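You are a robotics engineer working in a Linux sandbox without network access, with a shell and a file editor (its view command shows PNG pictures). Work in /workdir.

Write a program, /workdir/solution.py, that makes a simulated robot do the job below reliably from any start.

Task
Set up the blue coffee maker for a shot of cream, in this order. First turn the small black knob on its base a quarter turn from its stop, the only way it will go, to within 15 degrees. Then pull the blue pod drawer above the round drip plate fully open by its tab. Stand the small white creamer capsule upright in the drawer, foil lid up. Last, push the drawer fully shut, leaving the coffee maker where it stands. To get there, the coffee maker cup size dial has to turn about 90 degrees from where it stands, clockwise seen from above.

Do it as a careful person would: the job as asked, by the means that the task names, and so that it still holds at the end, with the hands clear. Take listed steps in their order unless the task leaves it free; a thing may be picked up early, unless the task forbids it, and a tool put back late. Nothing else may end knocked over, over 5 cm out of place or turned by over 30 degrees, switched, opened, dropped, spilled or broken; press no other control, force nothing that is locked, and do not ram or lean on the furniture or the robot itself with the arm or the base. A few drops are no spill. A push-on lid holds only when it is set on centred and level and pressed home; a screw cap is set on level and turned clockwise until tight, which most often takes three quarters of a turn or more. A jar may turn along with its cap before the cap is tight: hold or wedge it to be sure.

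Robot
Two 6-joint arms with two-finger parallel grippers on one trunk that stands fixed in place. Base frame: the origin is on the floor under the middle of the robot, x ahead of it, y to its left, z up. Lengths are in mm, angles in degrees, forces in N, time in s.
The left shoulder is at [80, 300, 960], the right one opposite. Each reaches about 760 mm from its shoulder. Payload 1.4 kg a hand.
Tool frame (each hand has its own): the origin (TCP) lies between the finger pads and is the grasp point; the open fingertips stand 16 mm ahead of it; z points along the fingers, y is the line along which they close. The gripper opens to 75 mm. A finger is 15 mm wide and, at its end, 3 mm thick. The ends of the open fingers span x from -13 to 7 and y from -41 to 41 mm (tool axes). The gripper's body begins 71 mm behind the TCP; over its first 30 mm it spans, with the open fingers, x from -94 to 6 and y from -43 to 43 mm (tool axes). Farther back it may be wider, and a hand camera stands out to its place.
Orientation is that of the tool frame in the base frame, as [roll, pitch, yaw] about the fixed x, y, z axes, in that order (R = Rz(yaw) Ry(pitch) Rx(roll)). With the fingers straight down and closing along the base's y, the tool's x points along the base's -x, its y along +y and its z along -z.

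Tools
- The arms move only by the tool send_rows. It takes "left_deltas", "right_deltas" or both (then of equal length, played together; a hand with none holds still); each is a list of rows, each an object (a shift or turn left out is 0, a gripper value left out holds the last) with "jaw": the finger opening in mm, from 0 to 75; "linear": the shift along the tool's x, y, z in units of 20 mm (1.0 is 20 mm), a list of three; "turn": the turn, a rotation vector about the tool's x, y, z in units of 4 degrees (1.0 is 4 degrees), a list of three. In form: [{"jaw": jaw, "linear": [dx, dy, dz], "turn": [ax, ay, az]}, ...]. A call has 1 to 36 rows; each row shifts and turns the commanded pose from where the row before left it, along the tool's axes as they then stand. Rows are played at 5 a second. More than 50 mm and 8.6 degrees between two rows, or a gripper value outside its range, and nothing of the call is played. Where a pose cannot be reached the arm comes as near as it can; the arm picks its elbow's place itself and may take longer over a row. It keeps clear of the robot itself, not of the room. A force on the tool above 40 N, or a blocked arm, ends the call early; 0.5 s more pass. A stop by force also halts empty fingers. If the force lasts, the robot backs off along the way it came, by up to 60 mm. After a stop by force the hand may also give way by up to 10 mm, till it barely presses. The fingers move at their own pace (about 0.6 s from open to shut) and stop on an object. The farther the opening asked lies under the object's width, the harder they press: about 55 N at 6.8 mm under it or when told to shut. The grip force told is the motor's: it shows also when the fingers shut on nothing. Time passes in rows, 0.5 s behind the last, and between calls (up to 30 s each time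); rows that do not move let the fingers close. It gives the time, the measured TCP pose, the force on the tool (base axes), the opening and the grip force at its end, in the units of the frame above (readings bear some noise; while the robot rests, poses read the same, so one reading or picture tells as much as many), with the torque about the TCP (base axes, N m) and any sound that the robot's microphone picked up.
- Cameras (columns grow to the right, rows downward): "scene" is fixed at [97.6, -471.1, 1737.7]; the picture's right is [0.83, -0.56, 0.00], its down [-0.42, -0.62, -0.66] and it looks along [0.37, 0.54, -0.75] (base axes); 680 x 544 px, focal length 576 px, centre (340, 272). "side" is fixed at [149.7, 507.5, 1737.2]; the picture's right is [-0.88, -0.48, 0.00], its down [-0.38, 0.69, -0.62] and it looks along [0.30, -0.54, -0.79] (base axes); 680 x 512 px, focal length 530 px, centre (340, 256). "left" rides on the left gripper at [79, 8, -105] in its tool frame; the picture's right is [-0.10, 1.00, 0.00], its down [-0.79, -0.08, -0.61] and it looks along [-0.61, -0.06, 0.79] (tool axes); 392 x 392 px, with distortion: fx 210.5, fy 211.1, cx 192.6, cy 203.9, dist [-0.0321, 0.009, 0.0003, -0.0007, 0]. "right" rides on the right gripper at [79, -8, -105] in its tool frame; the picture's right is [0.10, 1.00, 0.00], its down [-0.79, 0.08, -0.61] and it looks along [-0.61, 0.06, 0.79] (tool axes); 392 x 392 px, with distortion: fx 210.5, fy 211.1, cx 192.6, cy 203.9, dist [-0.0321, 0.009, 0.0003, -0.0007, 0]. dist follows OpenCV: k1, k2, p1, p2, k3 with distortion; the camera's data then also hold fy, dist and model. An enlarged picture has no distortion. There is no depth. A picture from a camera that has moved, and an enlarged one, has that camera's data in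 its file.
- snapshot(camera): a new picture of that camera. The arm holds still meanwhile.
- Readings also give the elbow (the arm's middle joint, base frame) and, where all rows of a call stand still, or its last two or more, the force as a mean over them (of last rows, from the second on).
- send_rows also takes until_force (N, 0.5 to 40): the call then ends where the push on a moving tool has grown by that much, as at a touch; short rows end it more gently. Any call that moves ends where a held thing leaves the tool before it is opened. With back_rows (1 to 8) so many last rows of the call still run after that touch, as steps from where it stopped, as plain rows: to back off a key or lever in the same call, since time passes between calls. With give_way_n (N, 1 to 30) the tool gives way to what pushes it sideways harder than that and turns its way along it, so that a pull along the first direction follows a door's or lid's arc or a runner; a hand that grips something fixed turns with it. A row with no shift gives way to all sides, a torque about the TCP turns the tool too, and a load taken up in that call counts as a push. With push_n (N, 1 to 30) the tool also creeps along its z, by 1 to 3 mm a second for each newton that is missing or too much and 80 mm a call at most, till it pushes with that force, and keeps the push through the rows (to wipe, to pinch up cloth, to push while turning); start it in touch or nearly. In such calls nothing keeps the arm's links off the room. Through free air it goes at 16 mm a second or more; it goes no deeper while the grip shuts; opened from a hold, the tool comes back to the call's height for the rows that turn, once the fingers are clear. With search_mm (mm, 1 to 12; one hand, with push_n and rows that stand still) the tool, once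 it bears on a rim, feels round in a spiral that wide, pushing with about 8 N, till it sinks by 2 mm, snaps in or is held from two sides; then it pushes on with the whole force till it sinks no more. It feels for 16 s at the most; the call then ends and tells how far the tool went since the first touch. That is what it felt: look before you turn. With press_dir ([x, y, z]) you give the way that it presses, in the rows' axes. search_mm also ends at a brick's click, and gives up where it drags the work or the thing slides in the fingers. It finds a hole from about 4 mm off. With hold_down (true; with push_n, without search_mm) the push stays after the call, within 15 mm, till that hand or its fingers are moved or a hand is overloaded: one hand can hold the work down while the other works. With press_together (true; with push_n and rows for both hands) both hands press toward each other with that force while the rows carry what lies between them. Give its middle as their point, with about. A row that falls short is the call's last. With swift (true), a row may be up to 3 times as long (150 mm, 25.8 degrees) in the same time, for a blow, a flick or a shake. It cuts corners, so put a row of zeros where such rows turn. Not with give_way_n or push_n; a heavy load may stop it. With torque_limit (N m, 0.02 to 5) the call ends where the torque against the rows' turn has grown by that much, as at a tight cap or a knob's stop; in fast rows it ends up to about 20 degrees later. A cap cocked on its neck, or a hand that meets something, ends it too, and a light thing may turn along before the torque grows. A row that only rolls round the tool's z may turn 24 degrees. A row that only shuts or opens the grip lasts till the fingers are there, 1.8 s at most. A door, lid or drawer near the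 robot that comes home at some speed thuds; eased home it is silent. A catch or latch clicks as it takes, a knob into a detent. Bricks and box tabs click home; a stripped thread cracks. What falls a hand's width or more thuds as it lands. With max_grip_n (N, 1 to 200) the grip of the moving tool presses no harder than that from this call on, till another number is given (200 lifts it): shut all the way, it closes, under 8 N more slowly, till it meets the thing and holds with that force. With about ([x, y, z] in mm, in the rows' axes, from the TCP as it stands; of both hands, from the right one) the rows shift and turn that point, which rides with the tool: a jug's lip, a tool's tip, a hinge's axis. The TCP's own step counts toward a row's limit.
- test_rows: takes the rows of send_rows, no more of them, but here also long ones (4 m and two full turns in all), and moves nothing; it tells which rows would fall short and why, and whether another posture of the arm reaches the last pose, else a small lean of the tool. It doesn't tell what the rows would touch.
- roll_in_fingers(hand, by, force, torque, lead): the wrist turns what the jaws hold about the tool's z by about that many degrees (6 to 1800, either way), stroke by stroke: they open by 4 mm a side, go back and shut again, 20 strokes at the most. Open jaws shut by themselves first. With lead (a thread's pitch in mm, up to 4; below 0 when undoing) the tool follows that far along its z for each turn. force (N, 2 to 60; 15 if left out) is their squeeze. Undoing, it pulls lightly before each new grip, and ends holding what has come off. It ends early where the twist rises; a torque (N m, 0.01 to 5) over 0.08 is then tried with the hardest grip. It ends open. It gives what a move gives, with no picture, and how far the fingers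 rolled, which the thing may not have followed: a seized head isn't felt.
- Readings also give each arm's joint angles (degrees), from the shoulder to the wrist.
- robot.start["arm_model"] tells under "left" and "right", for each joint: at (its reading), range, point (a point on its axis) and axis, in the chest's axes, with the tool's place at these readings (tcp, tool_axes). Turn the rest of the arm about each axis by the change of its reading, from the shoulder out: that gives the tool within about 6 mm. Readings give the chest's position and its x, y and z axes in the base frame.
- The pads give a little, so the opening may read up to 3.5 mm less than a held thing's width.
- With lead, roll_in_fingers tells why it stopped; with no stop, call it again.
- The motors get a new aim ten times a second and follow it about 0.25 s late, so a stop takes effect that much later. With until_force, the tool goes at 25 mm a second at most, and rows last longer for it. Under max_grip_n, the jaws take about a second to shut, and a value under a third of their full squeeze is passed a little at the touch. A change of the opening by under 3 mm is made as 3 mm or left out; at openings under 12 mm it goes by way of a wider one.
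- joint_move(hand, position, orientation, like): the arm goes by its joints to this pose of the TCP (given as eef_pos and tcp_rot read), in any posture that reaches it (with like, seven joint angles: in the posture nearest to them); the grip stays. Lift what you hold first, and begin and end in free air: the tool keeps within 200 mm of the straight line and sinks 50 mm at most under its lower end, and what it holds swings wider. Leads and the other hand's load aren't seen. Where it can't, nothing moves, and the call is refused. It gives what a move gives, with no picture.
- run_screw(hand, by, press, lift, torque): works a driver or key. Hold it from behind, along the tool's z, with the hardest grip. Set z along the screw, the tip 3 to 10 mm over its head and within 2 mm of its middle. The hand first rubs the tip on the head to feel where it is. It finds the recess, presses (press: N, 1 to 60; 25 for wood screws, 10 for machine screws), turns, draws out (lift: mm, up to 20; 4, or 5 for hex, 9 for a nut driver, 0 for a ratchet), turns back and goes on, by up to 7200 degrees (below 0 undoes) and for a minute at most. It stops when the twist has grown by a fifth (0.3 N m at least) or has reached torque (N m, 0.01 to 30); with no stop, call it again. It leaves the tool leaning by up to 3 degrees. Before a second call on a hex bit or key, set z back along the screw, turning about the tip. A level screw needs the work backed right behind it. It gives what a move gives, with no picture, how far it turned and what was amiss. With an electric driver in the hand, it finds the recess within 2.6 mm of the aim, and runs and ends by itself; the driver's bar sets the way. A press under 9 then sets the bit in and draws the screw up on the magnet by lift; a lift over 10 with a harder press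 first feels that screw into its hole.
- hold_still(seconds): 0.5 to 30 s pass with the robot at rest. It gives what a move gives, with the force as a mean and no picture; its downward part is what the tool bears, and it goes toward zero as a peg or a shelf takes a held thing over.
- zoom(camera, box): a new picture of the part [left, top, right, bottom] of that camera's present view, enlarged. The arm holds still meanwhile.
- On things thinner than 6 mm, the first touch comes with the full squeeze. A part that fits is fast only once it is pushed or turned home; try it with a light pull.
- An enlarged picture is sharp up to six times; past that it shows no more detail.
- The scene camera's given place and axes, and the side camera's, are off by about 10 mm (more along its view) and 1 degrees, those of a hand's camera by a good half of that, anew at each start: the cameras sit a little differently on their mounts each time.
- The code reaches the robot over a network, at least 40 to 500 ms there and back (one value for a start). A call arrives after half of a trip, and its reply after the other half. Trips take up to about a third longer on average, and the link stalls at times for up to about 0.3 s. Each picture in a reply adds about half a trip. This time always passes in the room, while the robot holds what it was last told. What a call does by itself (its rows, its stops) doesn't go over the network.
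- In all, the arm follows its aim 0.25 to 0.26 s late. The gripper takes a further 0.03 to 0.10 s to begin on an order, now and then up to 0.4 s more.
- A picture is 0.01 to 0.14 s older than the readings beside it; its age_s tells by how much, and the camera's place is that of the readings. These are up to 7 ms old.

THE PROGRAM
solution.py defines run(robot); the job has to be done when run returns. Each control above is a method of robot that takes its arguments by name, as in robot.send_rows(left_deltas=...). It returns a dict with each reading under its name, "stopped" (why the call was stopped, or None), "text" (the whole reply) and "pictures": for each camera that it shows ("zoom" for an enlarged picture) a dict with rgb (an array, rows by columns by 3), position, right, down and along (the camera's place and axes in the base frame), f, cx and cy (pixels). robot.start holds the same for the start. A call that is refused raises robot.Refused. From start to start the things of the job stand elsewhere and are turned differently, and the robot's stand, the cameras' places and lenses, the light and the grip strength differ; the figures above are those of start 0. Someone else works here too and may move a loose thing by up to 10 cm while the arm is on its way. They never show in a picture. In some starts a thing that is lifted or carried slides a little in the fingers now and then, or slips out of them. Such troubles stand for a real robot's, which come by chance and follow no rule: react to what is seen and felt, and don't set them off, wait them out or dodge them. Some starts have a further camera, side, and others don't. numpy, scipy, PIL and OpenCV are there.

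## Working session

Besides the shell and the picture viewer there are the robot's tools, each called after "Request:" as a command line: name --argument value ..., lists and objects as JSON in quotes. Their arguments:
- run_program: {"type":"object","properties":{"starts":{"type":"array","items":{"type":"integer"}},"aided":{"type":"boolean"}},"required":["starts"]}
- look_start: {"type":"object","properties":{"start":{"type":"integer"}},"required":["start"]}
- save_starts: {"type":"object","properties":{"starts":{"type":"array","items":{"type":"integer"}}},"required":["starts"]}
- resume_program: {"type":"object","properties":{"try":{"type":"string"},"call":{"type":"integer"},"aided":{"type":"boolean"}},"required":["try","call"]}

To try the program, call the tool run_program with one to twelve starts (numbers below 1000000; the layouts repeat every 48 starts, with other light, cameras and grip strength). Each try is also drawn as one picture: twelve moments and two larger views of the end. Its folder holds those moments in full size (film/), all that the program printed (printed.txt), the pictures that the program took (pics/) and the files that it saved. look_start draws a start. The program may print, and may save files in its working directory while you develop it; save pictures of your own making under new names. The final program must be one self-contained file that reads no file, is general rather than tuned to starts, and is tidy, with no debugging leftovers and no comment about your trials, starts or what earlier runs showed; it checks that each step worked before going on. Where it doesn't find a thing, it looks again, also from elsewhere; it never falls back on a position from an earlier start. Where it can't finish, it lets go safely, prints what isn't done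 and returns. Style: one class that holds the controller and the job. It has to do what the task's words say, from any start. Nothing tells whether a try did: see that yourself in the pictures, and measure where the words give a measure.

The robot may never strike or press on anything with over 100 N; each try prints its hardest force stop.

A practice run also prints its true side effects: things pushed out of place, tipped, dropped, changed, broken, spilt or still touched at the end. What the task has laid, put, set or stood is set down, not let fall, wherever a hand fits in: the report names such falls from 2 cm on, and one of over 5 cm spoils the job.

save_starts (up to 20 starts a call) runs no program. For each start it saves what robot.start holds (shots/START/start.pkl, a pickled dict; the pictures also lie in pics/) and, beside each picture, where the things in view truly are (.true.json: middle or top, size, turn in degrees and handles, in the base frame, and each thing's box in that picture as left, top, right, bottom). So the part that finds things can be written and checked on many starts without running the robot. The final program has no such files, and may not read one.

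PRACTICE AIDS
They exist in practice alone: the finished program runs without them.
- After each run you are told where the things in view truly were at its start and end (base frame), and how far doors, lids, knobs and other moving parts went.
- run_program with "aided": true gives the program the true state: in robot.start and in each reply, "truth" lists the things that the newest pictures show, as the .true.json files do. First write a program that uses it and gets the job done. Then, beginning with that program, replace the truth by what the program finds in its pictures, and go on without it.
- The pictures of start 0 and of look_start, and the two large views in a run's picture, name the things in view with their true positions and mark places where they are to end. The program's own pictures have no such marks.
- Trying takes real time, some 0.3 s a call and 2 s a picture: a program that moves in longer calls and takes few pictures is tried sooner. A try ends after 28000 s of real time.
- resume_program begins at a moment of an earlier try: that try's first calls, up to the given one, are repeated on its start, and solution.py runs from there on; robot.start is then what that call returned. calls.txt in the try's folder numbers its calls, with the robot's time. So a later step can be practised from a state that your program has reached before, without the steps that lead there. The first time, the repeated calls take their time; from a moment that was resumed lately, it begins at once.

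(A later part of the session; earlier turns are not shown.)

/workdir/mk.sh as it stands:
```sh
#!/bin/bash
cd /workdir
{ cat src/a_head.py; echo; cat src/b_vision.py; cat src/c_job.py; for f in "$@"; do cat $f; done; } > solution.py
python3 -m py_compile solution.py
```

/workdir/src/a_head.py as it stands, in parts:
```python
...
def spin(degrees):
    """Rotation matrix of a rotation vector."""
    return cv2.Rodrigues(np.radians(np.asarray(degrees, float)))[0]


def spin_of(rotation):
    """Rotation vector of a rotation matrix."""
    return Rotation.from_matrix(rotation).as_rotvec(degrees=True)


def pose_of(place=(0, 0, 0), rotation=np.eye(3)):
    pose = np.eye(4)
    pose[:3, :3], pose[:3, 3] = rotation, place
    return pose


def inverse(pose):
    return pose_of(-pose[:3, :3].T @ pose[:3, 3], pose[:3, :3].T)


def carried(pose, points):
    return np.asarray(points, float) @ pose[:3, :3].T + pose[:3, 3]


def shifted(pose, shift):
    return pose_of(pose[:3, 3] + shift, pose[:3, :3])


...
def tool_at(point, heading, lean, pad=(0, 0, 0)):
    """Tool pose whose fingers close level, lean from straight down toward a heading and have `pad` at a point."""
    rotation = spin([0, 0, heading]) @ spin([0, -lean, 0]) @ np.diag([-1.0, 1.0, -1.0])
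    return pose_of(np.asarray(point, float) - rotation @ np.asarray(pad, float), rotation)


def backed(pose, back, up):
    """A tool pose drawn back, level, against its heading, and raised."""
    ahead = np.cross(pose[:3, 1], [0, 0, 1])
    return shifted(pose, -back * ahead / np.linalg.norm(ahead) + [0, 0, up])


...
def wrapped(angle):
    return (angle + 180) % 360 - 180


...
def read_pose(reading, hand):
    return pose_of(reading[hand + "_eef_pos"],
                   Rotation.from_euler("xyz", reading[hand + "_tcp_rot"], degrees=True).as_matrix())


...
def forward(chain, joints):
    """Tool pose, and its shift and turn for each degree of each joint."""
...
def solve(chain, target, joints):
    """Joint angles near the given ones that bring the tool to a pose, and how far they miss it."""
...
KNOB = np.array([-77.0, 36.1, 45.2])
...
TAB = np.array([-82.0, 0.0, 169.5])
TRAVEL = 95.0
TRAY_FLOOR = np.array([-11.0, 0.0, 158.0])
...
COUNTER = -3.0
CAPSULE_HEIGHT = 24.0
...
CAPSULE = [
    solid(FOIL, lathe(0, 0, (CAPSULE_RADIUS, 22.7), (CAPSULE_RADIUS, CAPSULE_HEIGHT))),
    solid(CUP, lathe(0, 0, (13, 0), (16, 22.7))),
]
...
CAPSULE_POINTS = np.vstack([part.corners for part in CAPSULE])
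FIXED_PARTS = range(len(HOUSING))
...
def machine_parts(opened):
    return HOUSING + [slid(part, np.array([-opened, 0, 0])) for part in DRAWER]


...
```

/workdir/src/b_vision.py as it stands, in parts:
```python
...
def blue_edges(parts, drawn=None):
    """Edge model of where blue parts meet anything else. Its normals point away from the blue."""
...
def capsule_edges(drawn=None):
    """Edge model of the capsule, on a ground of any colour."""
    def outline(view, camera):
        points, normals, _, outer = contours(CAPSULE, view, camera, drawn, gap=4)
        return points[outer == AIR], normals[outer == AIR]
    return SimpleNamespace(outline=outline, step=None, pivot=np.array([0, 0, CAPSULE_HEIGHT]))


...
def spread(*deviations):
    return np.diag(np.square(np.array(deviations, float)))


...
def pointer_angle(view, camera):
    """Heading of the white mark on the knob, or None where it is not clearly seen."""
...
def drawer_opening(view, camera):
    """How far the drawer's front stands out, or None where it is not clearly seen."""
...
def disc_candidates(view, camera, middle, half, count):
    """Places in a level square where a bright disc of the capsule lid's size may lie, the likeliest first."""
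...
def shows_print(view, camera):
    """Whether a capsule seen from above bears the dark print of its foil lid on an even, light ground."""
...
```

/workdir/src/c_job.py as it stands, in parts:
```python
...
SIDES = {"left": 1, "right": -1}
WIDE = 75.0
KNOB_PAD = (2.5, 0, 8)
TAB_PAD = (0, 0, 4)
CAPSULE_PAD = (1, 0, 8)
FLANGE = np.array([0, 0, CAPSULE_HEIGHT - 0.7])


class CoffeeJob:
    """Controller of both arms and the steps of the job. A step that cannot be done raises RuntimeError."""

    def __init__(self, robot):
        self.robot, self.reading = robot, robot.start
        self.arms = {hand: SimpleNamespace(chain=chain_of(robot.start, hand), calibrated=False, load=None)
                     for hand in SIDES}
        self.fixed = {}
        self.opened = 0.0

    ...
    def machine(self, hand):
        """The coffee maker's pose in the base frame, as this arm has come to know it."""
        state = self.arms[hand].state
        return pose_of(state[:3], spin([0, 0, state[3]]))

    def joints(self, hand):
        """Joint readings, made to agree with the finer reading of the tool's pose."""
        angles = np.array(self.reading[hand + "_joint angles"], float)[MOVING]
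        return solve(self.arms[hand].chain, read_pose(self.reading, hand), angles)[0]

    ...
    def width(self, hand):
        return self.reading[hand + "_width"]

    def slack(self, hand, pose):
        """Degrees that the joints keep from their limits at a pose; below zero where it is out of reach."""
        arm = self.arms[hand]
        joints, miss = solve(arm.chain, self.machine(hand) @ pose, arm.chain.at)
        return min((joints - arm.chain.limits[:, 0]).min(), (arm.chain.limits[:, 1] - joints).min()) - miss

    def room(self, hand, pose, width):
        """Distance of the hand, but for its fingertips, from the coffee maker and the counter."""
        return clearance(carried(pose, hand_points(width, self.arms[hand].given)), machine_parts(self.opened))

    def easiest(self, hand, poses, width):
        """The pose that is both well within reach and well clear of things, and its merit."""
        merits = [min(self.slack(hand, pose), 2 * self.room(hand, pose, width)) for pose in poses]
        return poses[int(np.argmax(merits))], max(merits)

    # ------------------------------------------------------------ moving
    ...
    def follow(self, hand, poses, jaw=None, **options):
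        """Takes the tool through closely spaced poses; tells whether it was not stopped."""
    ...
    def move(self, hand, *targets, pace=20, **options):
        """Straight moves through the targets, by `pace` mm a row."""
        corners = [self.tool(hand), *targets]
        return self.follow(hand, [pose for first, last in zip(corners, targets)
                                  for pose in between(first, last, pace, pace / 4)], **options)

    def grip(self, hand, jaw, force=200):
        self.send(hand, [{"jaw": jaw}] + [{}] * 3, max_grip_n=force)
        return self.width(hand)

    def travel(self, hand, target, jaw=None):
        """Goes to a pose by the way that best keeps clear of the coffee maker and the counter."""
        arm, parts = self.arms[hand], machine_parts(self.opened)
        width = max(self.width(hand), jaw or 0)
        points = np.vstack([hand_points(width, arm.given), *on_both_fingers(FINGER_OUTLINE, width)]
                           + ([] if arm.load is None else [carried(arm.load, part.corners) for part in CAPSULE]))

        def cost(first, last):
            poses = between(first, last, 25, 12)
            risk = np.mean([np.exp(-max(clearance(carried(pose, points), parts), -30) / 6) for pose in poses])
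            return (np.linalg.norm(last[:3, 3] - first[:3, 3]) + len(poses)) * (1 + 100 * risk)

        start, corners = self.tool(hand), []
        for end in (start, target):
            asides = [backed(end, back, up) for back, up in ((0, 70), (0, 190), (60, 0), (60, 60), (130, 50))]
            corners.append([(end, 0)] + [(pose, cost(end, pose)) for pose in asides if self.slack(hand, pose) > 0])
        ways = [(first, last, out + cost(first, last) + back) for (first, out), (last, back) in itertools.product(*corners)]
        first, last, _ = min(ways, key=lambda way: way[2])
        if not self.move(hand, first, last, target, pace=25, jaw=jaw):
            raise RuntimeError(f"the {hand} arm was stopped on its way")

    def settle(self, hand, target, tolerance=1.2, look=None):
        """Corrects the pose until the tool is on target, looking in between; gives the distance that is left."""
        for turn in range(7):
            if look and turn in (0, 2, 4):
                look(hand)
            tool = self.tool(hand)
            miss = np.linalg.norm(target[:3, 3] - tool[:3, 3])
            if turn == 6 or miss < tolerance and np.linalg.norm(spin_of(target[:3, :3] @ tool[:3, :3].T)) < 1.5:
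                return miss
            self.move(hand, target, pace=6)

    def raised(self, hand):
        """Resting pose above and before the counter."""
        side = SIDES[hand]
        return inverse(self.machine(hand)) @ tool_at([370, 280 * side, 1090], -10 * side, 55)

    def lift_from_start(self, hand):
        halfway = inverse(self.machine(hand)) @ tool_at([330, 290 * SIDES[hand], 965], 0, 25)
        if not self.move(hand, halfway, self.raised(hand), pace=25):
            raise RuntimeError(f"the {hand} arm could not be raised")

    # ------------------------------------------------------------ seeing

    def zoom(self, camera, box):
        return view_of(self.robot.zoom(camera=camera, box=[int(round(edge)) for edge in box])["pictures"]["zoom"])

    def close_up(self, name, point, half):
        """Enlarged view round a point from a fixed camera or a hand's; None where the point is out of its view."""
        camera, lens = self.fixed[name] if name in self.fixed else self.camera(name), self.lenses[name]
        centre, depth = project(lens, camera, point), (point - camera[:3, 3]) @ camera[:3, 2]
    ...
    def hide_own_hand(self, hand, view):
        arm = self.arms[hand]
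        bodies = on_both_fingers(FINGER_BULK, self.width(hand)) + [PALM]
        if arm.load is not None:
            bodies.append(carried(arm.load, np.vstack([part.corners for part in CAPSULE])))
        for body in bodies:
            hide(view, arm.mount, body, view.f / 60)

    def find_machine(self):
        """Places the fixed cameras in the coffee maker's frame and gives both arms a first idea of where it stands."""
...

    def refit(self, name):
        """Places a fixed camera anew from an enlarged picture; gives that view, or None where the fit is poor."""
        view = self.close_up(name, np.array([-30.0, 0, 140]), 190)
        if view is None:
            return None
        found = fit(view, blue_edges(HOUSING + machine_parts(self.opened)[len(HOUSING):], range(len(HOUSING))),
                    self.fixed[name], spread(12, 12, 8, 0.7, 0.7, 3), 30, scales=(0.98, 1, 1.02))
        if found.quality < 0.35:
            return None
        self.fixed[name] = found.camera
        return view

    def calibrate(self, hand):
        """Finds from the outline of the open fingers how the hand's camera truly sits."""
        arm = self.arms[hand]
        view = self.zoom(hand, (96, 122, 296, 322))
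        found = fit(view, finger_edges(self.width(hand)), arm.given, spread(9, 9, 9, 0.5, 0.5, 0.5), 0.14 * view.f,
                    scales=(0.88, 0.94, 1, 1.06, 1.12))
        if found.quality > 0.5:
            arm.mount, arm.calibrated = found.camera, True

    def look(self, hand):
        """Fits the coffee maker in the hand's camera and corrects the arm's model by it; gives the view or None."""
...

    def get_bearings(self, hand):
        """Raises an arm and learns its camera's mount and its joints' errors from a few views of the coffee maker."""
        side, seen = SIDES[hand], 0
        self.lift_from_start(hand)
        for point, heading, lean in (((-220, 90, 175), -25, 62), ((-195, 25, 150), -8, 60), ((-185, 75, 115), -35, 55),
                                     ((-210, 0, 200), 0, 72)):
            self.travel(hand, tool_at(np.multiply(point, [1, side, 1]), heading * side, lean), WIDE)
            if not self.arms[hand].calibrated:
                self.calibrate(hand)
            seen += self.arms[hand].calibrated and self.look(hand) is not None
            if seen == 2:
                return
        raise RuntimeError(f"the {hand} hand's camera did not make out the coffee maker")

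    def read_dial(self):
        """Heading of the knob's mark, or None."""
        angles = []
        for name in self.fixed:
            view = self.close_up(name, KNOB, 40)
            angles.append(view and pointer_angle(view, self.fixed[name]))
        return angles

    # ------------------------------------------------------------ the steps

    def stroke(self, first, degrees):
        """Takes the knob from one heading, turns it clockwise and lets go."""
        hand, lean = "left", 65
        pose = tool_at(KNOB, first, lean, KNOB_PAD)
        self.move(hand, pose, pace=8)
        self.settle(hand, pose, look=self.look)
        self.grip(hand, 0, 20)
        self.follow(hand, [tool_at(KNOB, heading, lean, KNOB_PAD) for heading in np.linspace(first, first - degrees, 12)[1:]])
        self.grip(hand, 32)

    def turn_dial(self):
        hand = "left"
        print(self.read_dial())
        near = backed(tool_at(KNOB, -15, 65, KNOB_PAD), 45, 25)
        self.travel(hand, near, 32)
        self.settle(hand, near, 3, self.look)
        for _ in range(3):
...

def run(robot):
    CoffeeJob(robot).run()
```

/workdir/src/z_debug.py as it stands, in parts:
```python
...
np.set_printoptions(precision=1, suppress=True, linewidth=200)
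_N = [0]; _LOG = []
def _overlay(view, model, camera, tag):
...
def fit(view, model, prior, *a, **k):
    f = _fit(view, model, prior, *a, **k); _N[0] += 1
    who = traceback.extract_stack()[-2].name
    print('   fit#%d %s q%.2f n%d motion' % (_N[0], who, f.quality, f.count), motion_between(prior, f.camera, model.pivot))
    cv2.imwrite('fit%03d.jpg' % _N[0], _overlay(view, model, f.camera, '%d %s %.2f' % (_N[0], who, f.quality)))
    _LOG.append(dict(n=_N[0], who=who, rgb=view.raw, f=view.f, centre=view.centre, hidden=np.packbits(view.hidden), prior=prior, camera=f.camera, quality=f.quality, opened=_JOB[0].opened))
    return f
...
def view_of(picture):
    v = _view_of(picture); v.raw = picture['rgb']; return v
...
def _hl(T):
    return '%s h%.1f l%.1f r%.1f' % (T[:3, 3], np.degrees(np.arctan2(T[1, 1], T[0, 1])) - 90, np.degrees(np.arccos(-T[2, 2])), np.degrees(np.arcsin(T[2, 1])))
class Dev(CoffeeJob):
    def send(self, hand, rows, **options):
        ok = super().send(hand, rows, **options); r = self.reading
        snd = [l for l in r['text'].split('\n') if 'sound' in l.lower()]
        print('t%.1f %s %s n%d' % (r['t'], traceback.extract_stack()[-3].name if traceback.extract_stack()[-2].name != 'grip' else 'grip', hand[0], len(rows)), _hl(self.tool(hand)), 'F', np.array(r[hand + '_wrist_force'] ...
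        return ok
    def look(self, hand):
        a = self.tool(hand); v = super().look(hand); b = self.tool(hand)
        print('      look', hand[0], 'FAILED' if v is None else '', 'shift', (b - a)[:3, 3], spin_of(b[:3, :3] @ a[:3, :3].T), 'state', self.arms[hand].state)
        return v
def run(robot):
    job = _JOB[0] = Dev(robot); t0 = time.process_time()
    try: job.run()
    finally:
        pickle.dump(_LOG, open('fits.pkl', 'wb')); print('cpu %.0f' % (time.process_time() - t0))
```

```bash
cd /workdir && python3 - <<'EOF'
s=open('src/c_job.py').read()
s=s.replace("TAB_PAD = (0, 0, 4)","TAB_PAD = (0, 0, 9)")
s=s.replace('''FLANGE = np.array([0, 0, CAPSULE_HEIGHT - 0.7])
''','''FLANGE = np.array([0, 0, CAPSULE_HEIGHT - 0.7])
LID = np.array([0, 0, CAPSULE_HEIGHT])
HANDOVER = np.array([-140.0, -105.0, COUNTER])
EASY = 20.0
BEARINGS = {"left": [((-220, 90, 175), -25, 62), ((-195, 25, 150), -8, 60), ((-185, 75, 115), -35, 55),
                     ((-210, 0, 200), 0, 72)],
            "right": [((-235, -190, 160), 35, 60), ((-165, -180, 115), 40, 52), ((-250, -130, 110), 20, 58),
                      ((-200, -240, 140), 50, 60)]}
''')
s=s.replace('''        """The pose that is both well within reach and well clear of things, and its merit."""
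        merits = [min(self.slack(hand, pose), 2 * self.room(hand, pose, width)) for pose in poses]
        return poses[int(np.argmax(merits))], max(merits)
''','''        """The first pose that is well within reach and well clear of things, or else the best one; and its merit."""
        best = poses[0], -np.inf
        for pose in poses:
            merit = min(self.slack(hand, pose), 2 * self.room(hand, pose, width))
            if merit > best[1]:
                best = pose, merit
            if merit >= EASY:
                break
        return best
''')
s=s.replace("[carried(arm.load, part.corners) for part in CAPSULE]","[carried(arm.load, CAPSULE_POINTS)]").replace("carried(arm.load, np.vstack([part.corners for part in CAPSULE]))","carried(arm.load, CAPSULE_POINTS)")
s=s.replace("calibrated=False, load=None)","calibrated=False, up=False,\n                                           load=None)")
a=s.index("    def settle("); b=s.index("    def raised(")
s=s[:a]+'''    def settle(self, hand, target, tolerance=1.2, tries=3):
        """Corrects the pose, which friction leaves a little off, until the tool is on target."""
        for _ in range(tries):
            miss = inverse(self.tool(hand)) @ target
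            if np.linalg.norm(miss[:3, 3]) < tolerance and np.linalg.norm(spin_of(miss[:3, :3])) < 1.5:
                return
            self.move(hand, target, pace=6)

    def reach(self, hand, target):
        """Moves in on a pose at the coffee maker from close by, looking on the way."""
        start = self.tool(hand)
        self.move(hand, shifted(target, 0.25 * (start - target)[:3, 3]), pace=8)
        self.look(hand)
        self.move(hand, target, pace=4)
        self.settle(hand, target)

'''+s[b:]
a=s.index("    def lift_from_start("); b=s.index("    # ------------------------------------------------------------ seeing")
s=s[:a]+'''    def lift_from_start(self, hand):
        halfway = inverse(self.machine(hand)) @ tool_at([330, 290 * SIDES[hand], 965], 0, 25)
        self.arms[hand].up = True
        if not self.move(hand, halfway, self.raised(hand), pace=25):
            raise RuntimeError(f"the {hand} arm could not be raised")

    def rest(self, hand):
        if self.arms[hand].up and np.linalg.norm((self.tool(hand) - self.raised(hand))[:3, 3]) > 40:
            self.travel(hand, self.raised(hand))

'''+s[b:]
a=s.index("    def refit("); b=s.index("    def calibrate(")
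s=s[:a]+'''    def refit(self, name, drawn=None):
        """Places a fixed camera anew from an enlarged picture; gives that view, or None where the fit is poor."""
        view = self.close_up(name, np.array([-30.0, 0, 140]), 190)
        if view is None:
            return None
        found = fit(view, blue_edges(machine_parts(self.opened), drawn), self.fixed[name],
                    spread(12, 12, 8, 0.7, 0.7, 3), 30, scales=(0.98, 1, 1.02))
        if found.quality < 0.35:
            return None
        self.fixed[name] = found.camera
        return view

    def overview(self, name):
        return view_of(self.robot.snapshot(camera=name)["pictures"][name])

'''+s[b:]
a=s.index("    def get_bearings(")
s=s[:a]+'''    def get_bearings(self, hand):
        """Raises an arm and learns its camera's mount and its joints' errors from a few views of the coffee maker."""
        seen = 0
        self.lift_from_start(hand)
        for point, heading, lean in BEARINGS[hand]:
            self.travel(hand, tool_at(point, heading, lean), WIDE)
            if not self.arms[hand].calibrated:
                self.calibrate(hand)
            seen += self.arms[hand].calibrated and self.look(hand) is not None
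            if seen == 2:
                return
        raise RuntimeError(f"the {hand} hand's camera did not make out the coffee maker")

    def read_dial(self):
        """Heading of the knob's mark, or None."""
        for name in self.fixed:
            view = self.close_up(name, KNOB, 40)
            angle = view and pointer_angle(view, self.fixed[name])
            if angle is not None:
                return angle
        return None

    def read_drawer(self):
        """How far the drawer stands open, or None."""
        for name in self.fixed:
            view = self.refit(name, FIXED_PARTS)
            opened = view and drawer_opening(view, self.fixed[name])
            if opened is not None:
                return opened
        return None

    def spot_capsule(self, name, view, middle, half):
        """Searches a level square in a view of a fixed camera for the upright capsule: where it stands, or None."""
        camera = self.fixed[name]
        for lid in disc_candidates(view, camera, middle + LID, half, 4):
            close = self.close_up(name, lid, 45)
            if close is not None:
                found = fit(close, capsule_edges([0]), shifted(camera, LID - lid), spread(6, 6, 0.5, 0.2, 0.2, 0.2), 30)
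                if found.quality > 0.55 and shows_print(close, found.camera):
                    return (camera @ inverse(found.camera))[:3, 3]
        return None

    def find_capsule(self):
        for name in self.fixed:
            foot = self.spot_capsule(name, self.overview(name), np.array([-20, -60, COUNTER]), 300)
            if foot is not None:
                return foot
        raise RuntimeError("the capsule was not found")

    def sight_capsule(self, hand, foot, doubt):
        """Where the hand's camera sees the capsule stand, within some mm of where it is expected, or None."""
        view, camera = self.close_up(hand, foot + LID / 2, 40 + doubt), self.camera(hand)
        if view is None:
            return None
        found = fit(view, capsule_edges(), shifted(camera, -foot), spread(doubt, doubt, doubt / 2, 1, 1, 0.1),
                    1.5 * doubt * view.f / np.linalg.norm(foot - camera[:3, 3]), (0.92, 0.96, 1, 1.04, 1.08))
        return carried(camera @ inverse(found.camera), FLANGE) - FLANGE if found.quality > 0.5 else None

    def check_load(self, hand):
        """Whether the fingers still hold the capsule; notes how it sits in them."""
        arm, load = self.arms[hand], self.arms[hand].load
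        if not 24 < self.width(hand) < 42:
            arm.load = None
            return False
        arm.load = None
        view = self.close_up(hand, carried(self.tool(hand) @ load, LID / 2), 45)
        found = fit(view, capsule_edges(), inverse(load) @ arm.mount, spread(3, 3, 3, 6, 6, 6), 30)
        arm.load = arm.mount @ inverse(found.camera) if found.quality > 0.5 else load
        return True

    # ------------------------------------------------------------ the dial

    def stroke(self, degrees):
        """Takes the knob, turns it clockwise by some degrees and lets go; gives how far the hand turned."""
        hand = "left"
        grasp = tool_at(KNOB, -28 + degrees / 2, 65, KNOB_PAD)
        self.reach(hand, grasp)
        if not 15 < self.grip(hand, 0, 20) < 24:
            self.grip(hand, 32)
            return 0.0
        start, pivot = self.tool(hand), pose_of(KNOB)
        self.follow(hand, [pivot @ pose_of(rotation=spin([0, 0, -angle])) @ inverse(pivot) @ start
                           for angle in np.linspace(0, degrees + 1.3 * np.sign(degrees), 12)[1:]])
        turned = -spin_of(self.tool(hand)[:3, :3] @ start[:3, :3].T)[2]
        self.grip(hand, 32)
        return turned

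    def swing(self, heading):
        """Turns the open hand about the knob."""
        tool = self.tool("left")
        now = np.degrees(np.arctan2(tool[1, 1], tool[0, 1])) - 90
        self.follow("left", [tool_at(KNOB, angle, 65, KNOB_PAD) for angle in np.linspace(now, heading, 8)[1:]])

    def turn_dial(self):
        hand, left = "left", 90.0
        near = backed(tool_at(KNOB, -15, 65, KNOB_PAD), 45, 25)
        for _ in range(4):
            self.travel(hand, near, 32)
            self.look(hand)
            self.settle(hand, near, 3, 1)
            strokes = int(np.ceil(abs(left) / 33))
            for count in range(strokes, 0, -1):
                left -= self.stroke(np.clip(left / count, -35, 35))
                self.swing(-15)
            self.move(hand, near, pace=10)
            self.travel(hand, tool_at((-215, 25, 150), -8, 60))
            angle = self.read_dial()
            if angle is not None and self.dial_stop is not None:
                left = 90 - wrapped(self.dial_stop - angle)
            if abs(left) < 7:
                return
        raise RuntimeError("the dial did not come to a quarter turn")

    # ------------------------------------------------------------ the drawer

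    def slide_drawer(self, goal, beyond):
        """Takes the tab and slides the drawer to an end of its travel, aiming a little beyond it."""
        hand = "left"
        grasp, _ = self.easiest(hand, [tool_at(TAB, heading, lean, TAB_PAD) for lean in (70, 75, 80, 85, 90)
                                       for heading in (-6, -14)], 45)
        grasp = shifted(grasp, [-self.opened, 0, 0])
        near = backed(grasp, 45, 0)
        self.travel(hand, near, 45)
        self.look(hand)
        self.settle(hand, near, 3, 1)
        self.reach(hand, grasp)
        if 20 < self.grip(hand, 0, 25) < 30:
            way, shut_at = np.sign(self.opened - goal), self.tool(hand)[0, 3] + self.opened
            for _ in range(7):
                tool = self.tool(hand)
                left = way * (shut_at - goal - tool[0, 3]) + beyond
                if left < 0.7 or not self.move(hand, shifted(tool, [way * left, 0, 0]), pace=5):
                    break
                if left < beyond + 2 and way * (self.tool(hand) - tool)[0, 3] < 0.25 * left:
                    break
            self.opened = np.clip(shut_at - self.tool(hand)[0, 3], 0, TRAVEL)
        self.grip(hand, 45)
        self.move(hand, backed(self.tool(hand), 50, 0), pace=10)

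    def set_drawer(self, goal, tolerance):
        for beyond in (2, 4, 7, 10):
            self.slide_drawer(goal, beyond)
            self.rest("left")
            opened = self.read_drawer()
            if opened is not None:
                self.opened = np.clip(opened, 0, TRAVEL)
            if abs(self.opened - goal) < tolerance:
                return
        raise RuntimeError("the drawer did not " + ("open fully" if goal else "shut"))

    # ------------------------------------------------------------ the capsule

    def plan_pick(self, hand, foot):
        if hand == "left":
            choices = itertools.product((55, 50, 45, 57), (-20, -10, -30, 0, -40))
        else:
            choices = itertools.product((48, 52, 55, 57), (30, 20, 40, 10, 50))
        return self.easiest(hand, [tool_at(foot + FLANGE, heading, lean, CAPSULE_PAD) for lean, heading in choices], 60)

    def pick(self, hand, foot):
        """Takes the capsule by its flange and lifts it a little; tells whether it is held."""
        arm, (grasp, _) = self.arms[hand], self.plan_pick(hand, foot)
        hold = shifted(grasp, -foot)
        self.travel(hand, backed(grasp, 50, 45), 62)
        self.look(hand)
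        for doubt, back, up in ((14, 16, 12), (5, 0, 2), (3, 0, 0)):
            foot = self.sight_capsule(hand, foot, doubt)
            if foot is None:
                self.move(hand, backed(self.tool(hand), 40, 40))
                return False
            self.move(hand, backed(shifted(hold, foot), back, up), pace=6)
        self.settle(hand, shifted(hold, foot))
        tool = self.tool(hand)
        self.grip(hand, 0, 10)
        arm.load = inverse(tool) @ pose_of(foot)
        arm.load[1, 3] = 0
        self.move(hand, shifted(self.tool(hand), [0, 0, 18]), pace=5)
        if self.check_load(hand):
            return True
        self.grip(hand, 62)
        self.move(hand, backed(self.tool(hand), 40, 40))
        return False

    def poised(self, hand, foot, pose):
        """The pose with the given one's bearing at which the held capsule just touches down at a place."""
        points = carried(pose @ self.arms[hand].load, CAPSULE_POINTS)
        middle = (pose @ self.arms[hand].load)[:3, 3]
        return shifted(pose, foot - np.r_[middle[:2], points[:, 2].min()])

    def set_down(self, hand, target):
        self.move(hand, target, pace=4)
        self.settle(hand, target, 1.5, 2)
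        self.grip(hand, self.width(hand) + 12)
        self.arms[hand].load = None
        self.move(hand, backed(self.tool(hand), 25, 50), pace=8)

    def hand_over(self, foot):
        """The right arm brings the capsule, low over the counter, to where the left one can take it."""
        hand = "right"
        self.rest("left")
        if not self.arms[hand].up:
            self.get_bearings(hand)
        if self.pick(hand, foot):
            target = self.poised(hand, HANDOVER, self.tool(hand))
            self.move(hand, shifted(target, [0, 0, 16]), pace=10)
            self.look(hand)
            if self.check_load(hand):
                self.set_down(hand, self.poised(hand, HANDOVER, target))
        self.rest(hand)

    def put_in_drawer(self):
        hand = "left"
        floor = TRAY_FLOOR - [self.opened - 2, 0, 0]
        pose, _ = self.easiest(hand, [tool_at(floor + FLANGE, heading, lean, CAPSULE_PAD) for lean in range(55, 78, 3)
                                      for heading in (-4, -12)], 46)
        self.travel(hand, backed(self.poised(hand, floor, pose), 15, 50))
        self.look(hand)
        if not self.check_load(hand):
            return
        above = shifted(self.poised(hand, floor, pose), [0, 0, 14])
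        self.move(hand, above, pace=6)
        self.look(hand)
        self.settle(hand, above, 2, 2)
        self.set_down(hand, self.poised(hand, floor, pose))

    def capsule_in_drawer(self):
        floor = TRAY_FLOOR - [self.opened, 0, 0]
        for name in self.fixed:
            view = self.close_up(name, floor, 110)
            if view is not None and self.spot_capsule(name, view, floor, 33) is not None:
                return True
        return False

    def load_capsule(self):
        for _ in range(8):
            foot = self.find_capsule()
            if self.plan_pick("left", foot)[1] < min(16, self.plan_pick("right", foot)[1]):
                self.hand_over(foot)
                continue
            if self.pick("left", foot):
                self.put_in_drawer()
            self.rest("left")
            if self.capsule_in_drawer():
                return
        raise RuntimeError("the capsule did not get into the drawer")

    def run(self):
        self.find_machine()
        self.dial_stop = self.read_dial()
        self.get_bearings("left")
        self.turn_dial()
        self.set_drawer(TRAVEL, 4)
        self.load_capsule()
        self.set_drawer(0, 1.5)


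def run(robot):
    CoffeeJob(robot).run()
'''
open('src/c_job.py','w').write(s)
s=open('src/z_debug.py').read()
s=s.replace("def run(robot):",'''def _traced(name):
    def method(self, *a, **k):
        r = getattr(CoffeeJob, name)(self, *a, **k)
        print('>>', name, *[x for x in a if isinstance(x, (str, int, float))], '->', (_hl(r[0]), round(r[1])) if name == 'easiest' else np.round(r, 1) if isinstance(r, float) else r,
              *([_hl(self.tool(a[0]) @ self.arms[a[0]].load @ np.diag([-1, 1, -1, 1])), self.arms[a[0]].load[:3, 3]] if name == 'check_load' and r else []))
        return r
    setattr(Dev, name, method)
for _n in 'read_dial read_drawer spot_capsule sight_capsule check_load stroke easiest pick capsule_in_drawer'.split(): _traced(_n)
def run(robot):''')
s=s.replace("if 'sound' in l.lower()]","if any(w in l.lower() for w in ('sound', 'click', 'thud', 'heard'))]")
s=s.replace("""'shift', (b - a)[:3, 3], spin_of(b[:3, :3] @ a[:3, :3].T), 'state', self.arms[hand].state)""","""'shift', (b - a)[:3, 3], spin_of(b[:3, :3] @ a[:3, :3].T))""")
s=s.replace("print('cpu %.0f' % (time.process_time() - t0))","print('cpu %.0f' % (time.process_time() - t0)); print(('.' * 100 + '\\n') * 0)")
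open('src/z_debug.py','w').write(s)
EOF
./mk.sh src/z_debug.py
```

```text
(no output)
```

Request:
run_program --starts '[0]'

```text
start 0: the program crashed; ended at 146 s after 97 calls; force stops 0; side effects: creamer tipped; creamer is still touched; picture: runs/008_start0/film.png
truly, at the start (base frame, mm): coffee maker cup size dial middle [569.0, 49.0, 997.0], turned to 0.0 degrees (shut 0.0, open 120.0); coffee maker pod drawer middle [610.0, 8.0, 1119.0], slid to 0.0 (shut 0.0, open 95.0); plain creamer cup middle [629.0, -141.0, 962.0], turned -18.0 degrees; sideboard drawer middle [581.0, 205.0, 804.0], slid to 0.0 (shut 0.0, open 254.0); mug middle [589.0, 450.0, 1002.0], turned 0.0 degrees; silicone bar mat middle [625.0, 225.0, 951.0], turned 0.0 degrees; coffee maker brew button middle [559.0, -24.0, 989.0], slid to -0.0 (shut 0.0, open 3.0); mug middle [695.0, 332.0, 1001.0], turned -75.0 degrees; coffee maker middle [641.0, 4.0, 1088.0], turned -97.0 degrees
truly, at the end (base frame, mm): coffee maker cup size dial middle [569.0, 50.0, 997.0], turned to 88.9 degrees (shut 0.0, open 120.0); coffee maker pod drawer middle [584.0, 12.0, 1119.0], slid to 26.4 (shut 0.0, open 95.0); plain creamer cup middle [528.0, 22.0, 1143.0], turned 95.0 degrees; inside of the coffee maker pod drawer top [603.0, 9.0, 1111.0], turned -97.0 degrees; coffee maker brew button middle [558.0, -23.0, 989.0], slid to -0.0 (shut 0.0, open 3.0); coffee maker middle [641.0, 4.0, 1088.0], turned -97.0 degrees; coffee maker water lid middle [632.0, 5.0, 1229.0], turned to -0.0 degrees (shut 0.0, open 100.0); silicone bar mat middle [625.0, 225.0, 951.0], turned 0.0 degrees; coffee maker cord middle [800.0, -11.0, 957.0]; sideboard drawer middle [581.0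, 205.0, 804.0], slid to 0.0 (shut 0.0, open 254.0); lattice panel middle [803.0, 220.0, 1115.0], turned -90.0 degrees; mug middle [695.0, 332.0, 1001.0], turned -75.0 degrees; coffee maker plug middle [864.0, 10.0, 1000.0], turned -90.0 degrees; mug middle [589.0, 450.0, 1002.0], turned 0.0 degrees
truly, parts that move: coffee maker cup size dial turns from 0 (shut) to 120 (open) degrees: 0 at the start, 0 to 88.9 on the way, 88.9 at the end; coffee maker pod drawer slides from 0 (shut) to 95 (open) mm: 0 at the start, 0 to 94.2 on the way, 26.4 at the end; sideboard drawer slides from 0 (shut) to 254 (open) mm: 0 at the start, 0 to 0 on the way, 0 at the end; coffee maker brew button slides from 0 (shut) to 3 (open) mm: -0 at the start, -0 to -0 on the way, -0 at the end; coffee maker water lid turns from 0 (shut) to 100 (open) degrees: -0 at the start, -0 to -0 on the way, -0 at the end; air conditioner front grille turns from 0 (shut) to 85 (open) degrees: -0 at the start, -0 to -0 on the way, -0 at the end
0.59 n139 motion [-2.6 -0.7 -0.5 -0.  -0.   0.1]
      look l  shift [2.5 0.9 0.6] [ 0.   0.  -0.1]
   fit#26 sight_capsule q0.97 n109 motion [-1.5  0.7  1.1 -0.3 -0.7  0. ]
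>> sight_capsule left 14 -> [-143.  -107.1   -1.8]
t129.2 move l n9 [-161.9  -99.1   39.7] h-20.1 l54.7 r-0.3 F [-3.8  3.1 -2.6] w 62.2 0.1 
   fit#27 sight_capsule q0.82 n130 motion [-0.1  0.7 -1.6 -0.4 -0.9 -0. ]
>> sight_capsule left 5 -> [-143.1 -106.4   -3.4]
t130.7 move l n4 [-150.3 -104.9   27.6] h-20.1 l54.9 r0.1 F [-3.9  2.9 -0.2] w 62.2 0.0 
   fit#28 sight_capsule q0.71 n136 motion [-0.3  0.2 -0.8 -0.2 -0.9 -0. ]
>> sight_capsule left 3 -> [-143.3 -106.2   -4.2]
t131.7 move l n1 [-147.6 -105.7   26.5] h-20.1 l55.3 r-0.0 F [ 0.4 -2.   0.5] w 62.2 0.0 
t132.4 move l n1 [-146.  -105.1   25.7] h-20.1 l55.6 r-0.1 F [ 0.6 -2.8  2.1] w 62.2 0.0 
t133.4 move l n1 [-149.3 -104.8   19.8] h-19.8 l54.9 r0.1 F [-1.7  1.  -1.4] w 62.2 0.0 
t134.2 move l n1 [-149.6 -102.2   19. ] h-19.8 l54.3 r0.3 F [-2.6  2.6 -2.3] w 62.2 0.0 
t137.1 grip l n4 [-149.3 -102.8   20.5] h-19.8 l54.4 r0.3 F [ 1.3 -1.   0.8] w 36.7 7.2 
t138.5 move l n4 [-150.5 -102.6   30. ] h-20.0 l53.7 r0.6 F [-1.9  3.4 -4.4] w 36.7 7.5 
   fit#29 check_load q0.88 n92 motion [ 0.2 -0.4 -1.  -0.2 -0.6 -2.1]
>> check_load left -> True [-143.4 -105.2    5.8] h-2.3 l0.2 r0.2 [15.  -0.3 20.4]
>> pick left -> True
>> easiest left 46 -> ('[-109.5    1.2  186.7] h-12.0 l55.0 r0.0', 16)
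t146.3 move l n22 [-137.7   12.7  155.1] h-12.4 l41.6 r3.6 F [-12.    9.4 -11.4] w 7.1 0.1 stopped in row 22 (left hand): the held thing left the tool; the commanded pose is now the measured one
cpu 22

Traceback (most recent call last):
  File "solution.py", line 1136, in run
    try: job.run()
         ~~~~~~~^^
  File "solution.py", line 1082, in run
    self.load_capsule()
    ~~~~~~~~~~~~~~~~~^^
  File "solution.py", line 1070, in load_capsule
    self.put_in_drawer()
    ~~~~~~~~~~~~~~~~~~^^
  File "solution.py", line 1045, in put_in_drawer
    self.travel(hand, backed(self.poised(hand, floor, pose), 15, 50))
    ~~~~~~~~~~~^^^^^^^^^^^^^^^^^^^^^^^^^^^^^^^^^^^^^^^^^^^^^^^^^^^^^^
  File "solution.py", line 702, in travel
    raise RuntimeError(f"the {hand} arm was stopped on its way")
RuntimeError: the left arm was stopped on its way
```

```bash
cd /workdir && cut -c1-150 runs/008_start0/printed.txt | grep -v "look l \|look r " | sed -n '38,125p'; wc -l src/*
```

```text
t54.4 grip l n4 [-82.6  38.8  50.4] h-43.6 l65.6 r0.3 F [-1.3 -1.4 -1.6] w 32.6 0.0 
>> stroke 29.961163727695336 -> 29.8
t56.3 swing l n7 [-82.2  38.7  50. ] h-15.9 l63.8 r-0.2 F [ 3.5 -2.6  0. ] w 32.6 0.1 
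t58.1 move l n6 [-126.6   49.4   78.6] h-14.8 l65.6 r0.1 F [ 4.4 -2.6  1.5] w 32.6 0.1 
t60.7 move l n7 [-215.4   26.4  145.4] h-8.1 l59.6 r0.1 F [ 0.9  0.4 -2.4] w 32.6 0.0 
>> read_dial -> -28.1
>> easiest left 45 -> ('[-90.4   0.9 172.6] h-6.0 l70.0 r0.0', 44)
t63.3 move l n6 [-139.2    3.4  185.2] h-5.9 l71.5 r-0.8 F [-6.1  4.7 -4.8] w 44.5 0.0 
   fit#10 look q0.50 n93 motion [ 0.5  2.9  0.9 -0.  -0.2  0.4]
t64.8 move l n3 [-134.3    5.6  174.9] h-6.1 l70.3 r-0.1 F [-1.4 -0.5  2.7] w 44.5 0.0 
t66.3 move l n5 [-103.     1.8  168.9] h-6.0 l69.8 r-0.2 F [-5.8  3.9 -3.4] w 44.5 0.0 
   fit#11 look q0.38 n130 motion [ 0.3  1.1 -0.4 -0.   0.   0. ]
t68.0 move l n4 [-91.5   1.2 172.9] h-6.1 l69.4 r0.5 F [-8.5  5.8 -4.6] w 44.5 0.2 
t70.4 grip l n4 [-90.7   1.4 173.1] h-6.1 l69.4 r0.3 F [-0.7 -1.8  2.9] w 25.8 21.2 
t75.2 move l n20 [-178.9   -1.4  175.2] h-4.8 l71.0 r-1.5 F [ 5.6 -7.4  4.4] w 25.2 24.7 
t76.2 move l n2 [-187.9   -3.2  175.3] h-5.0 l71.0 r-1.5 F [ 4.9 -4.3  3.7] w 25.2 24.2 
t77.8 grip l n4 [-190.    -1.1  170.8] h-5.6 l69.8 r0.0 F [ 2.5 -2.8  1. ] w 45.2 0.1 
t79.6 move l n6 [-239.8    4.7  171.5] h-6.1 l69.6 r0.5 F [ 2.5 -2.2  2.2] w 45.2 0.0 
t83.4 move l n12 [-297.4  245.8  138.3] h-2.6 l55.1 r0.3 F [-0.5 -0.2 -1.1] w 45.2 0.1 
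   fit#12 refit q0.71 n355 motion [-0.5  0.3  0.1 -0.  -0.  -0.2]
>> read_drawer -> 94.7
   fit#13 spot_capsule q0.96 n84 motion [ 1.3  0.3  0.1  0.  -0.  -0. ]
>> spot_capsule scene 300 -> [   7.3 -146.2   -2.9]
>> easiest left 60 -> ('[   1.5 -144.1   25.6] h-20.0 l57.0 r0.0', -169)
>> easiest right 60 -> ('[   2.8 -148.8   26.5] h30.0 l48.0 r0.0', 36)
t87.9 move r n11 [-247.9 -304.   134.4] h16.9 l53.5 r0.3 F [2.7 1.7 0.5] w 75.1 0.0 
t90.5 move r n7 [-236.3 -190.3  161.7] h34.9 l60.3 r-0.5 F [-2.3 -1.4 -3.2] w 75.1 0.1 
   fit#14 calibrate q0.87 n88 motion [-7.1  2.   5.4  0.2 -0.1 -0. ]
   fit#15 look q0.76 n162 motion [-22.3  23.1  -2.9   0.5   1.    2.5]
t93.3 move r n6 [-163.3 -178.2  122.4] h40.2 l53.2 r-0.6 F [-3.6 -0.4 -3.9] w 75.1 0.2 
   fit#16 look q0.67 n147 motion [ 2.7 -4.1  1.1  0.4 -0.1 -0.3]
>> easiest right 60 -> ('[   2.8 -148.8   26.5] h30.0 l48.0 r0.0', 39)
t96.6 move r n8 [ -41.5 -171.6   71.8] h30.8 l48.2 r-0.1 F [-6.9  0.2 -3.4] w 61.9 0.1 
   fit#17 look q0.59 n140 motion [-1.  -3.7  0.2  0.1 -0.1  0. ]
   fit#18 sight_capsule q1.00 n111 motion [-3.3 -1.   0.6  0.1 -0.3 -0. ]
>> sight_capsule right 14 -> [   4.  -147.2   -2.3]
t99.3 move r n8 [ -16.9 -161.    38.1] h29.7 l47.0 r0.1 F [-7.9 -1.4 -2.4] w 61.9 0.0 
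   fit#19 sight_capsule q0.97 n128 motion [ 0.3  0.3  0.2  0.  -0.2  0. ]
>> sight_capsule right 5 -> [   4.3 -146.8   -2.1]
t100.9 move r n4 [   3.2 -150.7   30.6] h29.7 l48.6 r-0.1 F [-12.4  -2.6  -3.3] w 61.9 0.1 
   fit#20 sight_capsule q0.92 n134 motion [-0.9  2.6 -0.5  0.2 -0.3 -0. ]
>> sight_capsule right 3 -> [   3.4 -144.2   -2.5]
t102.2 move r n2 [  -0.2 -146.7   27. ] h29.9 l48.0 r0.0 F [-11.8  -2.4  -3.4] w 61.9 0.1 
t105.3 grip r n4 [  -1.2 -146.1   26.4] h29.8 l47.9 r0.1 F [-2.1 -0.7  0.3] w 36.0 9.6 
t106.7 move r n4 [  -0.3 -146.1   45.3] h29.8 l48.4 r0.1 F [-6.7 -2.1 -2.9] w 36.0 10.2 
   fit#21 check_load q0.84 n93 motion [ 2.3  1.6  0.6  0.9 -1.6 -0.2]
>> check_load right -> True [   6.5 -141.8   16.4] h-0.3 l2.2 r1.2 [16.2  0.3 25.2]
>> pick right -> True
t110.7 move r n16 [-146.2 -108.    35. ] h30.3 l46.7 r0.1 F [8.  2.8 1. ] w 36.0 8.9 
   fit#22 look q0.78 n52 motion [-1.6  0.7  1.4 -0.  -0.2 -0. ]
   fit#23 check_load q0.92 n97 motion [ 0.2  0.2 -0.1  0.1 -0.8 -1. ]
>> check_load right -> True [-138.4 -104.5    4.6] h-0.9 l1.1 r0.4 [15.9  0.3 25.6]
t112.1 move r n2 [-147.3 -110.8   27.9] h29.7 l48.3 r0.3 F [4.5 1.3 1. ] w 36.0 9.4 
t112.9 move r n1 [-147.3 -108.7   26.7] h29.8 l48.7 r0.2 F [4.  1.  0.5] w 36.0 9.0 
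t114.4 grip r n4 [-147.4 -108.7   26.8] h29.9 l48.7 r0.2 F [4. 1. 1.] w 48.3 0.0 
t116.4 move r n7 [-169.4 -121.1   72.5] h30.1 l48.7 r-0.0 F [-0.5 -0.4 -2.4] w 48.3 0.0 
t120.0 move r n11 [-234.9 -308.8  144.4] h17.1 l55.8 r0.2 F [3.7 0.4 3.5] w 48.3 0.0 
   fit#24 spot_capsule q0.94 n87 motion [-0.5 -1.8  0.1  0.  -0.  -0. ]
>> spot_capsule scene 300 -> [-141.5 -107.8   -2.9]
>> easiest left 60 -> ('[-147.1 -105.8   25.8] h-20.0 l55.0 r0.0', 24)
>> easiest right 60 -> ('[-146.  -110.4   26.5] h30.0 l48.0 r0.0', 32)
>> easiest left 60 -> ('[-147.1 -105.8   25.8] h-20.0 l55.0 r0.0', 24)
t126.3 move l n19 [-200.2  -88.    69.9] h-19.6 l54.6 r-0.1 F [-4.4  4.7 -3.4] w 62.2 0.0 
   fit#25 look q0.59 n139 motion [-2.6 -0.7 -0.5 -0.  -0.   0.1]
   fit#26 sight_capsule q0.97 n109 motion [-1.5  0.7  1.1 -0.3 -0.7  0. ]
>> sight_capsule left 14 -> [-143.  -107.1   -1.8]
t129.2 move l n9 [-161.9  -99.1   39.7] h-20.1 l54.7 r-0.3 F [-3.8  3.1 -2.6] w 62.2 0.1 
   fit#27 sight_capsule q0.82 n130 motion [-0.1  0.7 -1.6 -0.4 -0.9 -0. ]
>> sight_capsule left 5 -> [-143.1 -106.4   -3.4]
t130.7 move l n4 [-150.3 -104.9   27.6] h-20.1 l54.9 r0.1 F [-3.9  2.9 -0.2] w 62.2 0.0 
   fit#28 sight_capsule q0.71 n136 motion [-0.3  0.2 -0.8 -0.2 -0.9 -0. ]
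>> sight_capsule left 3 -> [-143.3 -106.2   -4.2]
t131.7 move l n1 [-147.6 -105.7   26.5] h-20.1 l55.3 r-0.0 F [ 0.4 -2.   0.5] w 62.2 0.0 
t132.4 move l n1 [-146.  -105.1   25.7] h-20.1 l55.6 r-0.1 F [ 0.6 -2.8  2.1] w 62.2 0.0 
t133.4 move l n1 [-149.3 -104.8   19.8] h-19.8 l54.9 r0.1 F [-1.7  1.  -1.4] w 62.2 0.0 
t134.2 move l n1 [-149.6 -102.2   19. ] h-19.8 l54.3 r0.3 F [-2.6  2.6 -2.3] w 62.2 0.0 
t137.1 grip l n4 [-149.3 -102.8   20.5] h-19.8 l54.4 r0.3 F [ 1.3 -1.   0.8] w 36.7 7.2 
t138.5 move l n4 [-150.5 -102.6   30. ] h-20.0 l53.7 r0.6 F [-1.9  3.4 -4.4] w 36.7 7.5 
   fit#29 check_load q0.88 n92 motion [ 0.2 -0.4 -1.  -0.2 -0.6 -2.1]
>> check_load left -> True [-143.4 -105.2    5.8] h-2.3 l0.2 r0.2 [15.  -0.3 20.4]
>> pick left -> True
>> easiest left 46 -> ('[-109.5    1.2  186.7] h-12.0 l55.0 r0.0', 16)
t146.3 move l n22 [-137.7   12.7  155.1] h-12.4 l41.6 r3.6 F [-12.    9.4 -11.4] w 7.1 0.1 stopped in row 22 (left hand): the held thing left the tool
cpu 22

Traceback (most recent call last):
```

View /workdir/runs/008_start0/film.png

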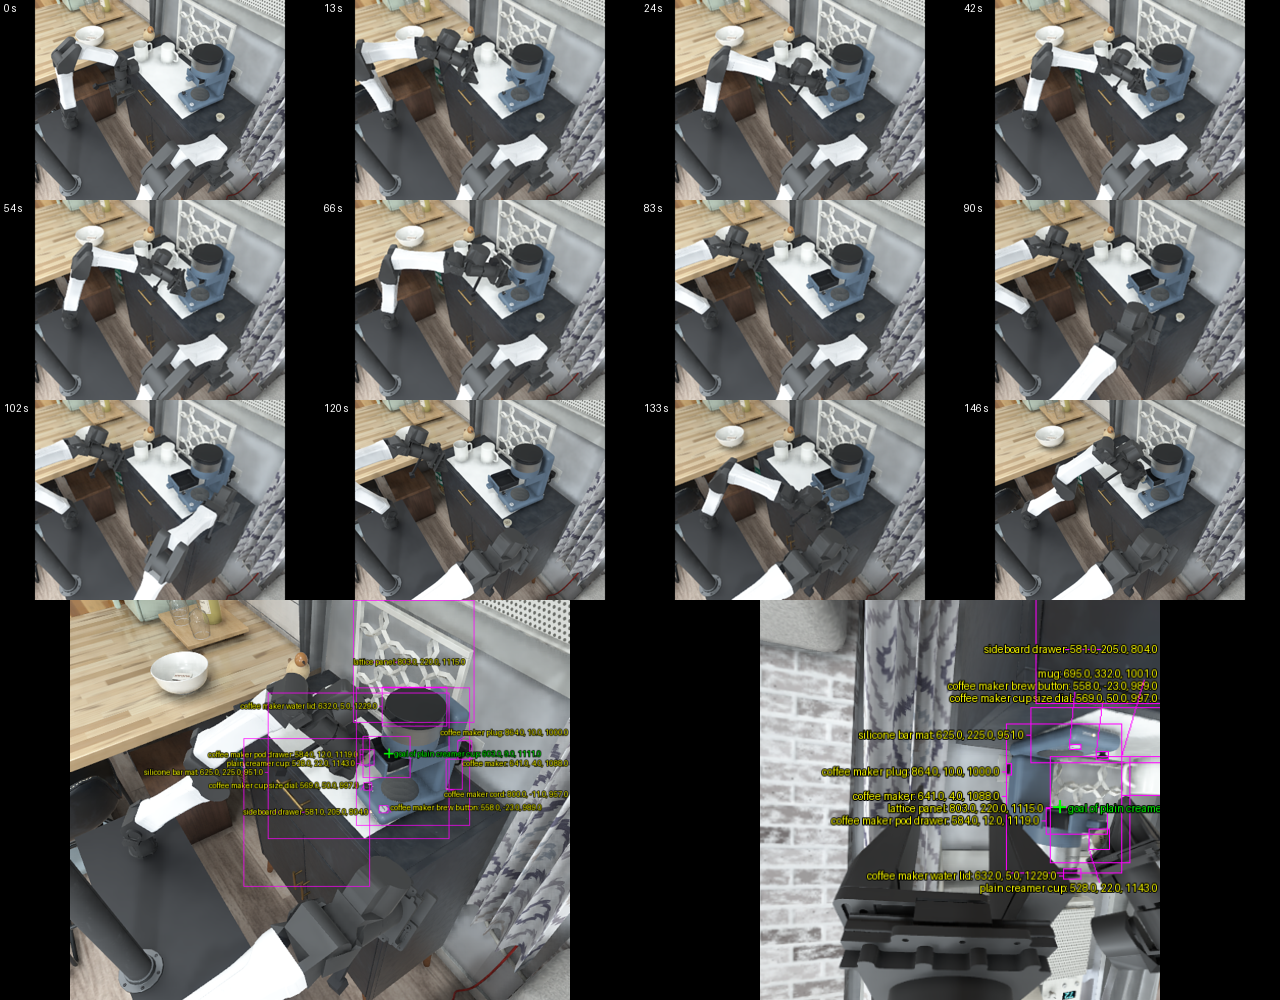

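```bash
cd /workdir && python3 - <<'EOF'
s=open('src/c_job.py').read()
s=s.replace('''    def room(self''','''    def leaned(self, hand, pose):
        """The pose, leaned farther about its TCP as far as the arm needs to reach it."""
        for extra in range(0, 33, 4):
            trial = pose @ pose_of(rotation=spin([0, -extra, 0]))
            if self.slack(hand, trial) > 10:
                return trial
        return pose

    def room(self''')
s=s.replace('''        start, corners = self.tool(hand), []
        for end in (start, target):
            asides = [backed(end, back, up) for back, up in ((0, 70), (0, 190), (60, 0), (60, 60), (130, 50))]
''','''        if self.slack(hand, target) < -8:
            raise RuntimeError(f"the {hand} arm cannot reach where it has to go")
        corners = []
        for end in (self.tool(hand), target):
            asides = [self.leaned(hand, backed(end, back, up))
                      for back, up in ((0, 70), (0, 200), (60, 0), (60, 60), (130, 50))]
''')
s=s.replace("self.travel(hand, backed(self.poised(hand, floor, pose), 15, 50))","self.travel(hand, self.leaned(hand, backed(self.poised(hand, floor, pose), 15, 50)))")
s=s.replace("self.move(hand, backed(self.tool(hand), 25, 50), pace=8)","self.move(hand, self.leaned(hand, backed(self.tool(hand), 25, 50)), pace=8)")
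s=s.replace("for lean in range(55, 78, 3)","for lean in range(58, 78, 3)")
open('src/c_job.py','w').write(s)
s=open('src/z_debug.py').read()
s=s.replace("""r = self.reading
""","""r = self.reading
        aim = _AIM.get(hand, read_pose(self.robot.start, hand))
        for row in rows: aim = aim @ pose_of(20 * np.array(row.get('linear', [0, 0, 0.])), spin(4 * np.array(row.get('turn', [0, 0, 0.]))))
        _AIM[hand] = aim if ok else read_pose(r, hand); q = self.joints(hand)
        _MOV.append(dict(hand=hand, t=r['t'], n=len(rows), q=q, cmd=solve(self.arms[hand].chain, _AIM[hand], q)[0], J=forward(self.arms[hand].chain, q)[1], F=np.r_[r[hand + '_wrist_force'], r[hand + '_torque']], g=r[hand + '_gripper_force']))
""",1)
s=s.replace("_N = [0];","_AIM = {}; _MOV = []; _N = [0];").replace("pickle.dump(_LOG,","pickle.dump(_MOV, open('mov.pkl', 'wb')); pickle.dump(_LOG,")
s=s.replace("print(('.' * 100 + '\\n') * 0)","print(('.' * 99 + '\\n') * 0)")
open('src/z_debug.py','w').write(s)
EOF
python3 - <<'EOF'
exec(open('/workdir/dev.py').read())
print(np.round(tool_at([0,0,0],0,50)@pose_of(rotation=spin([0,-10,0]))-tool_at([0,0,0],0,60),6).max())
EOF
./mk.sh src/z_debug.py
```

```text
0.0
```

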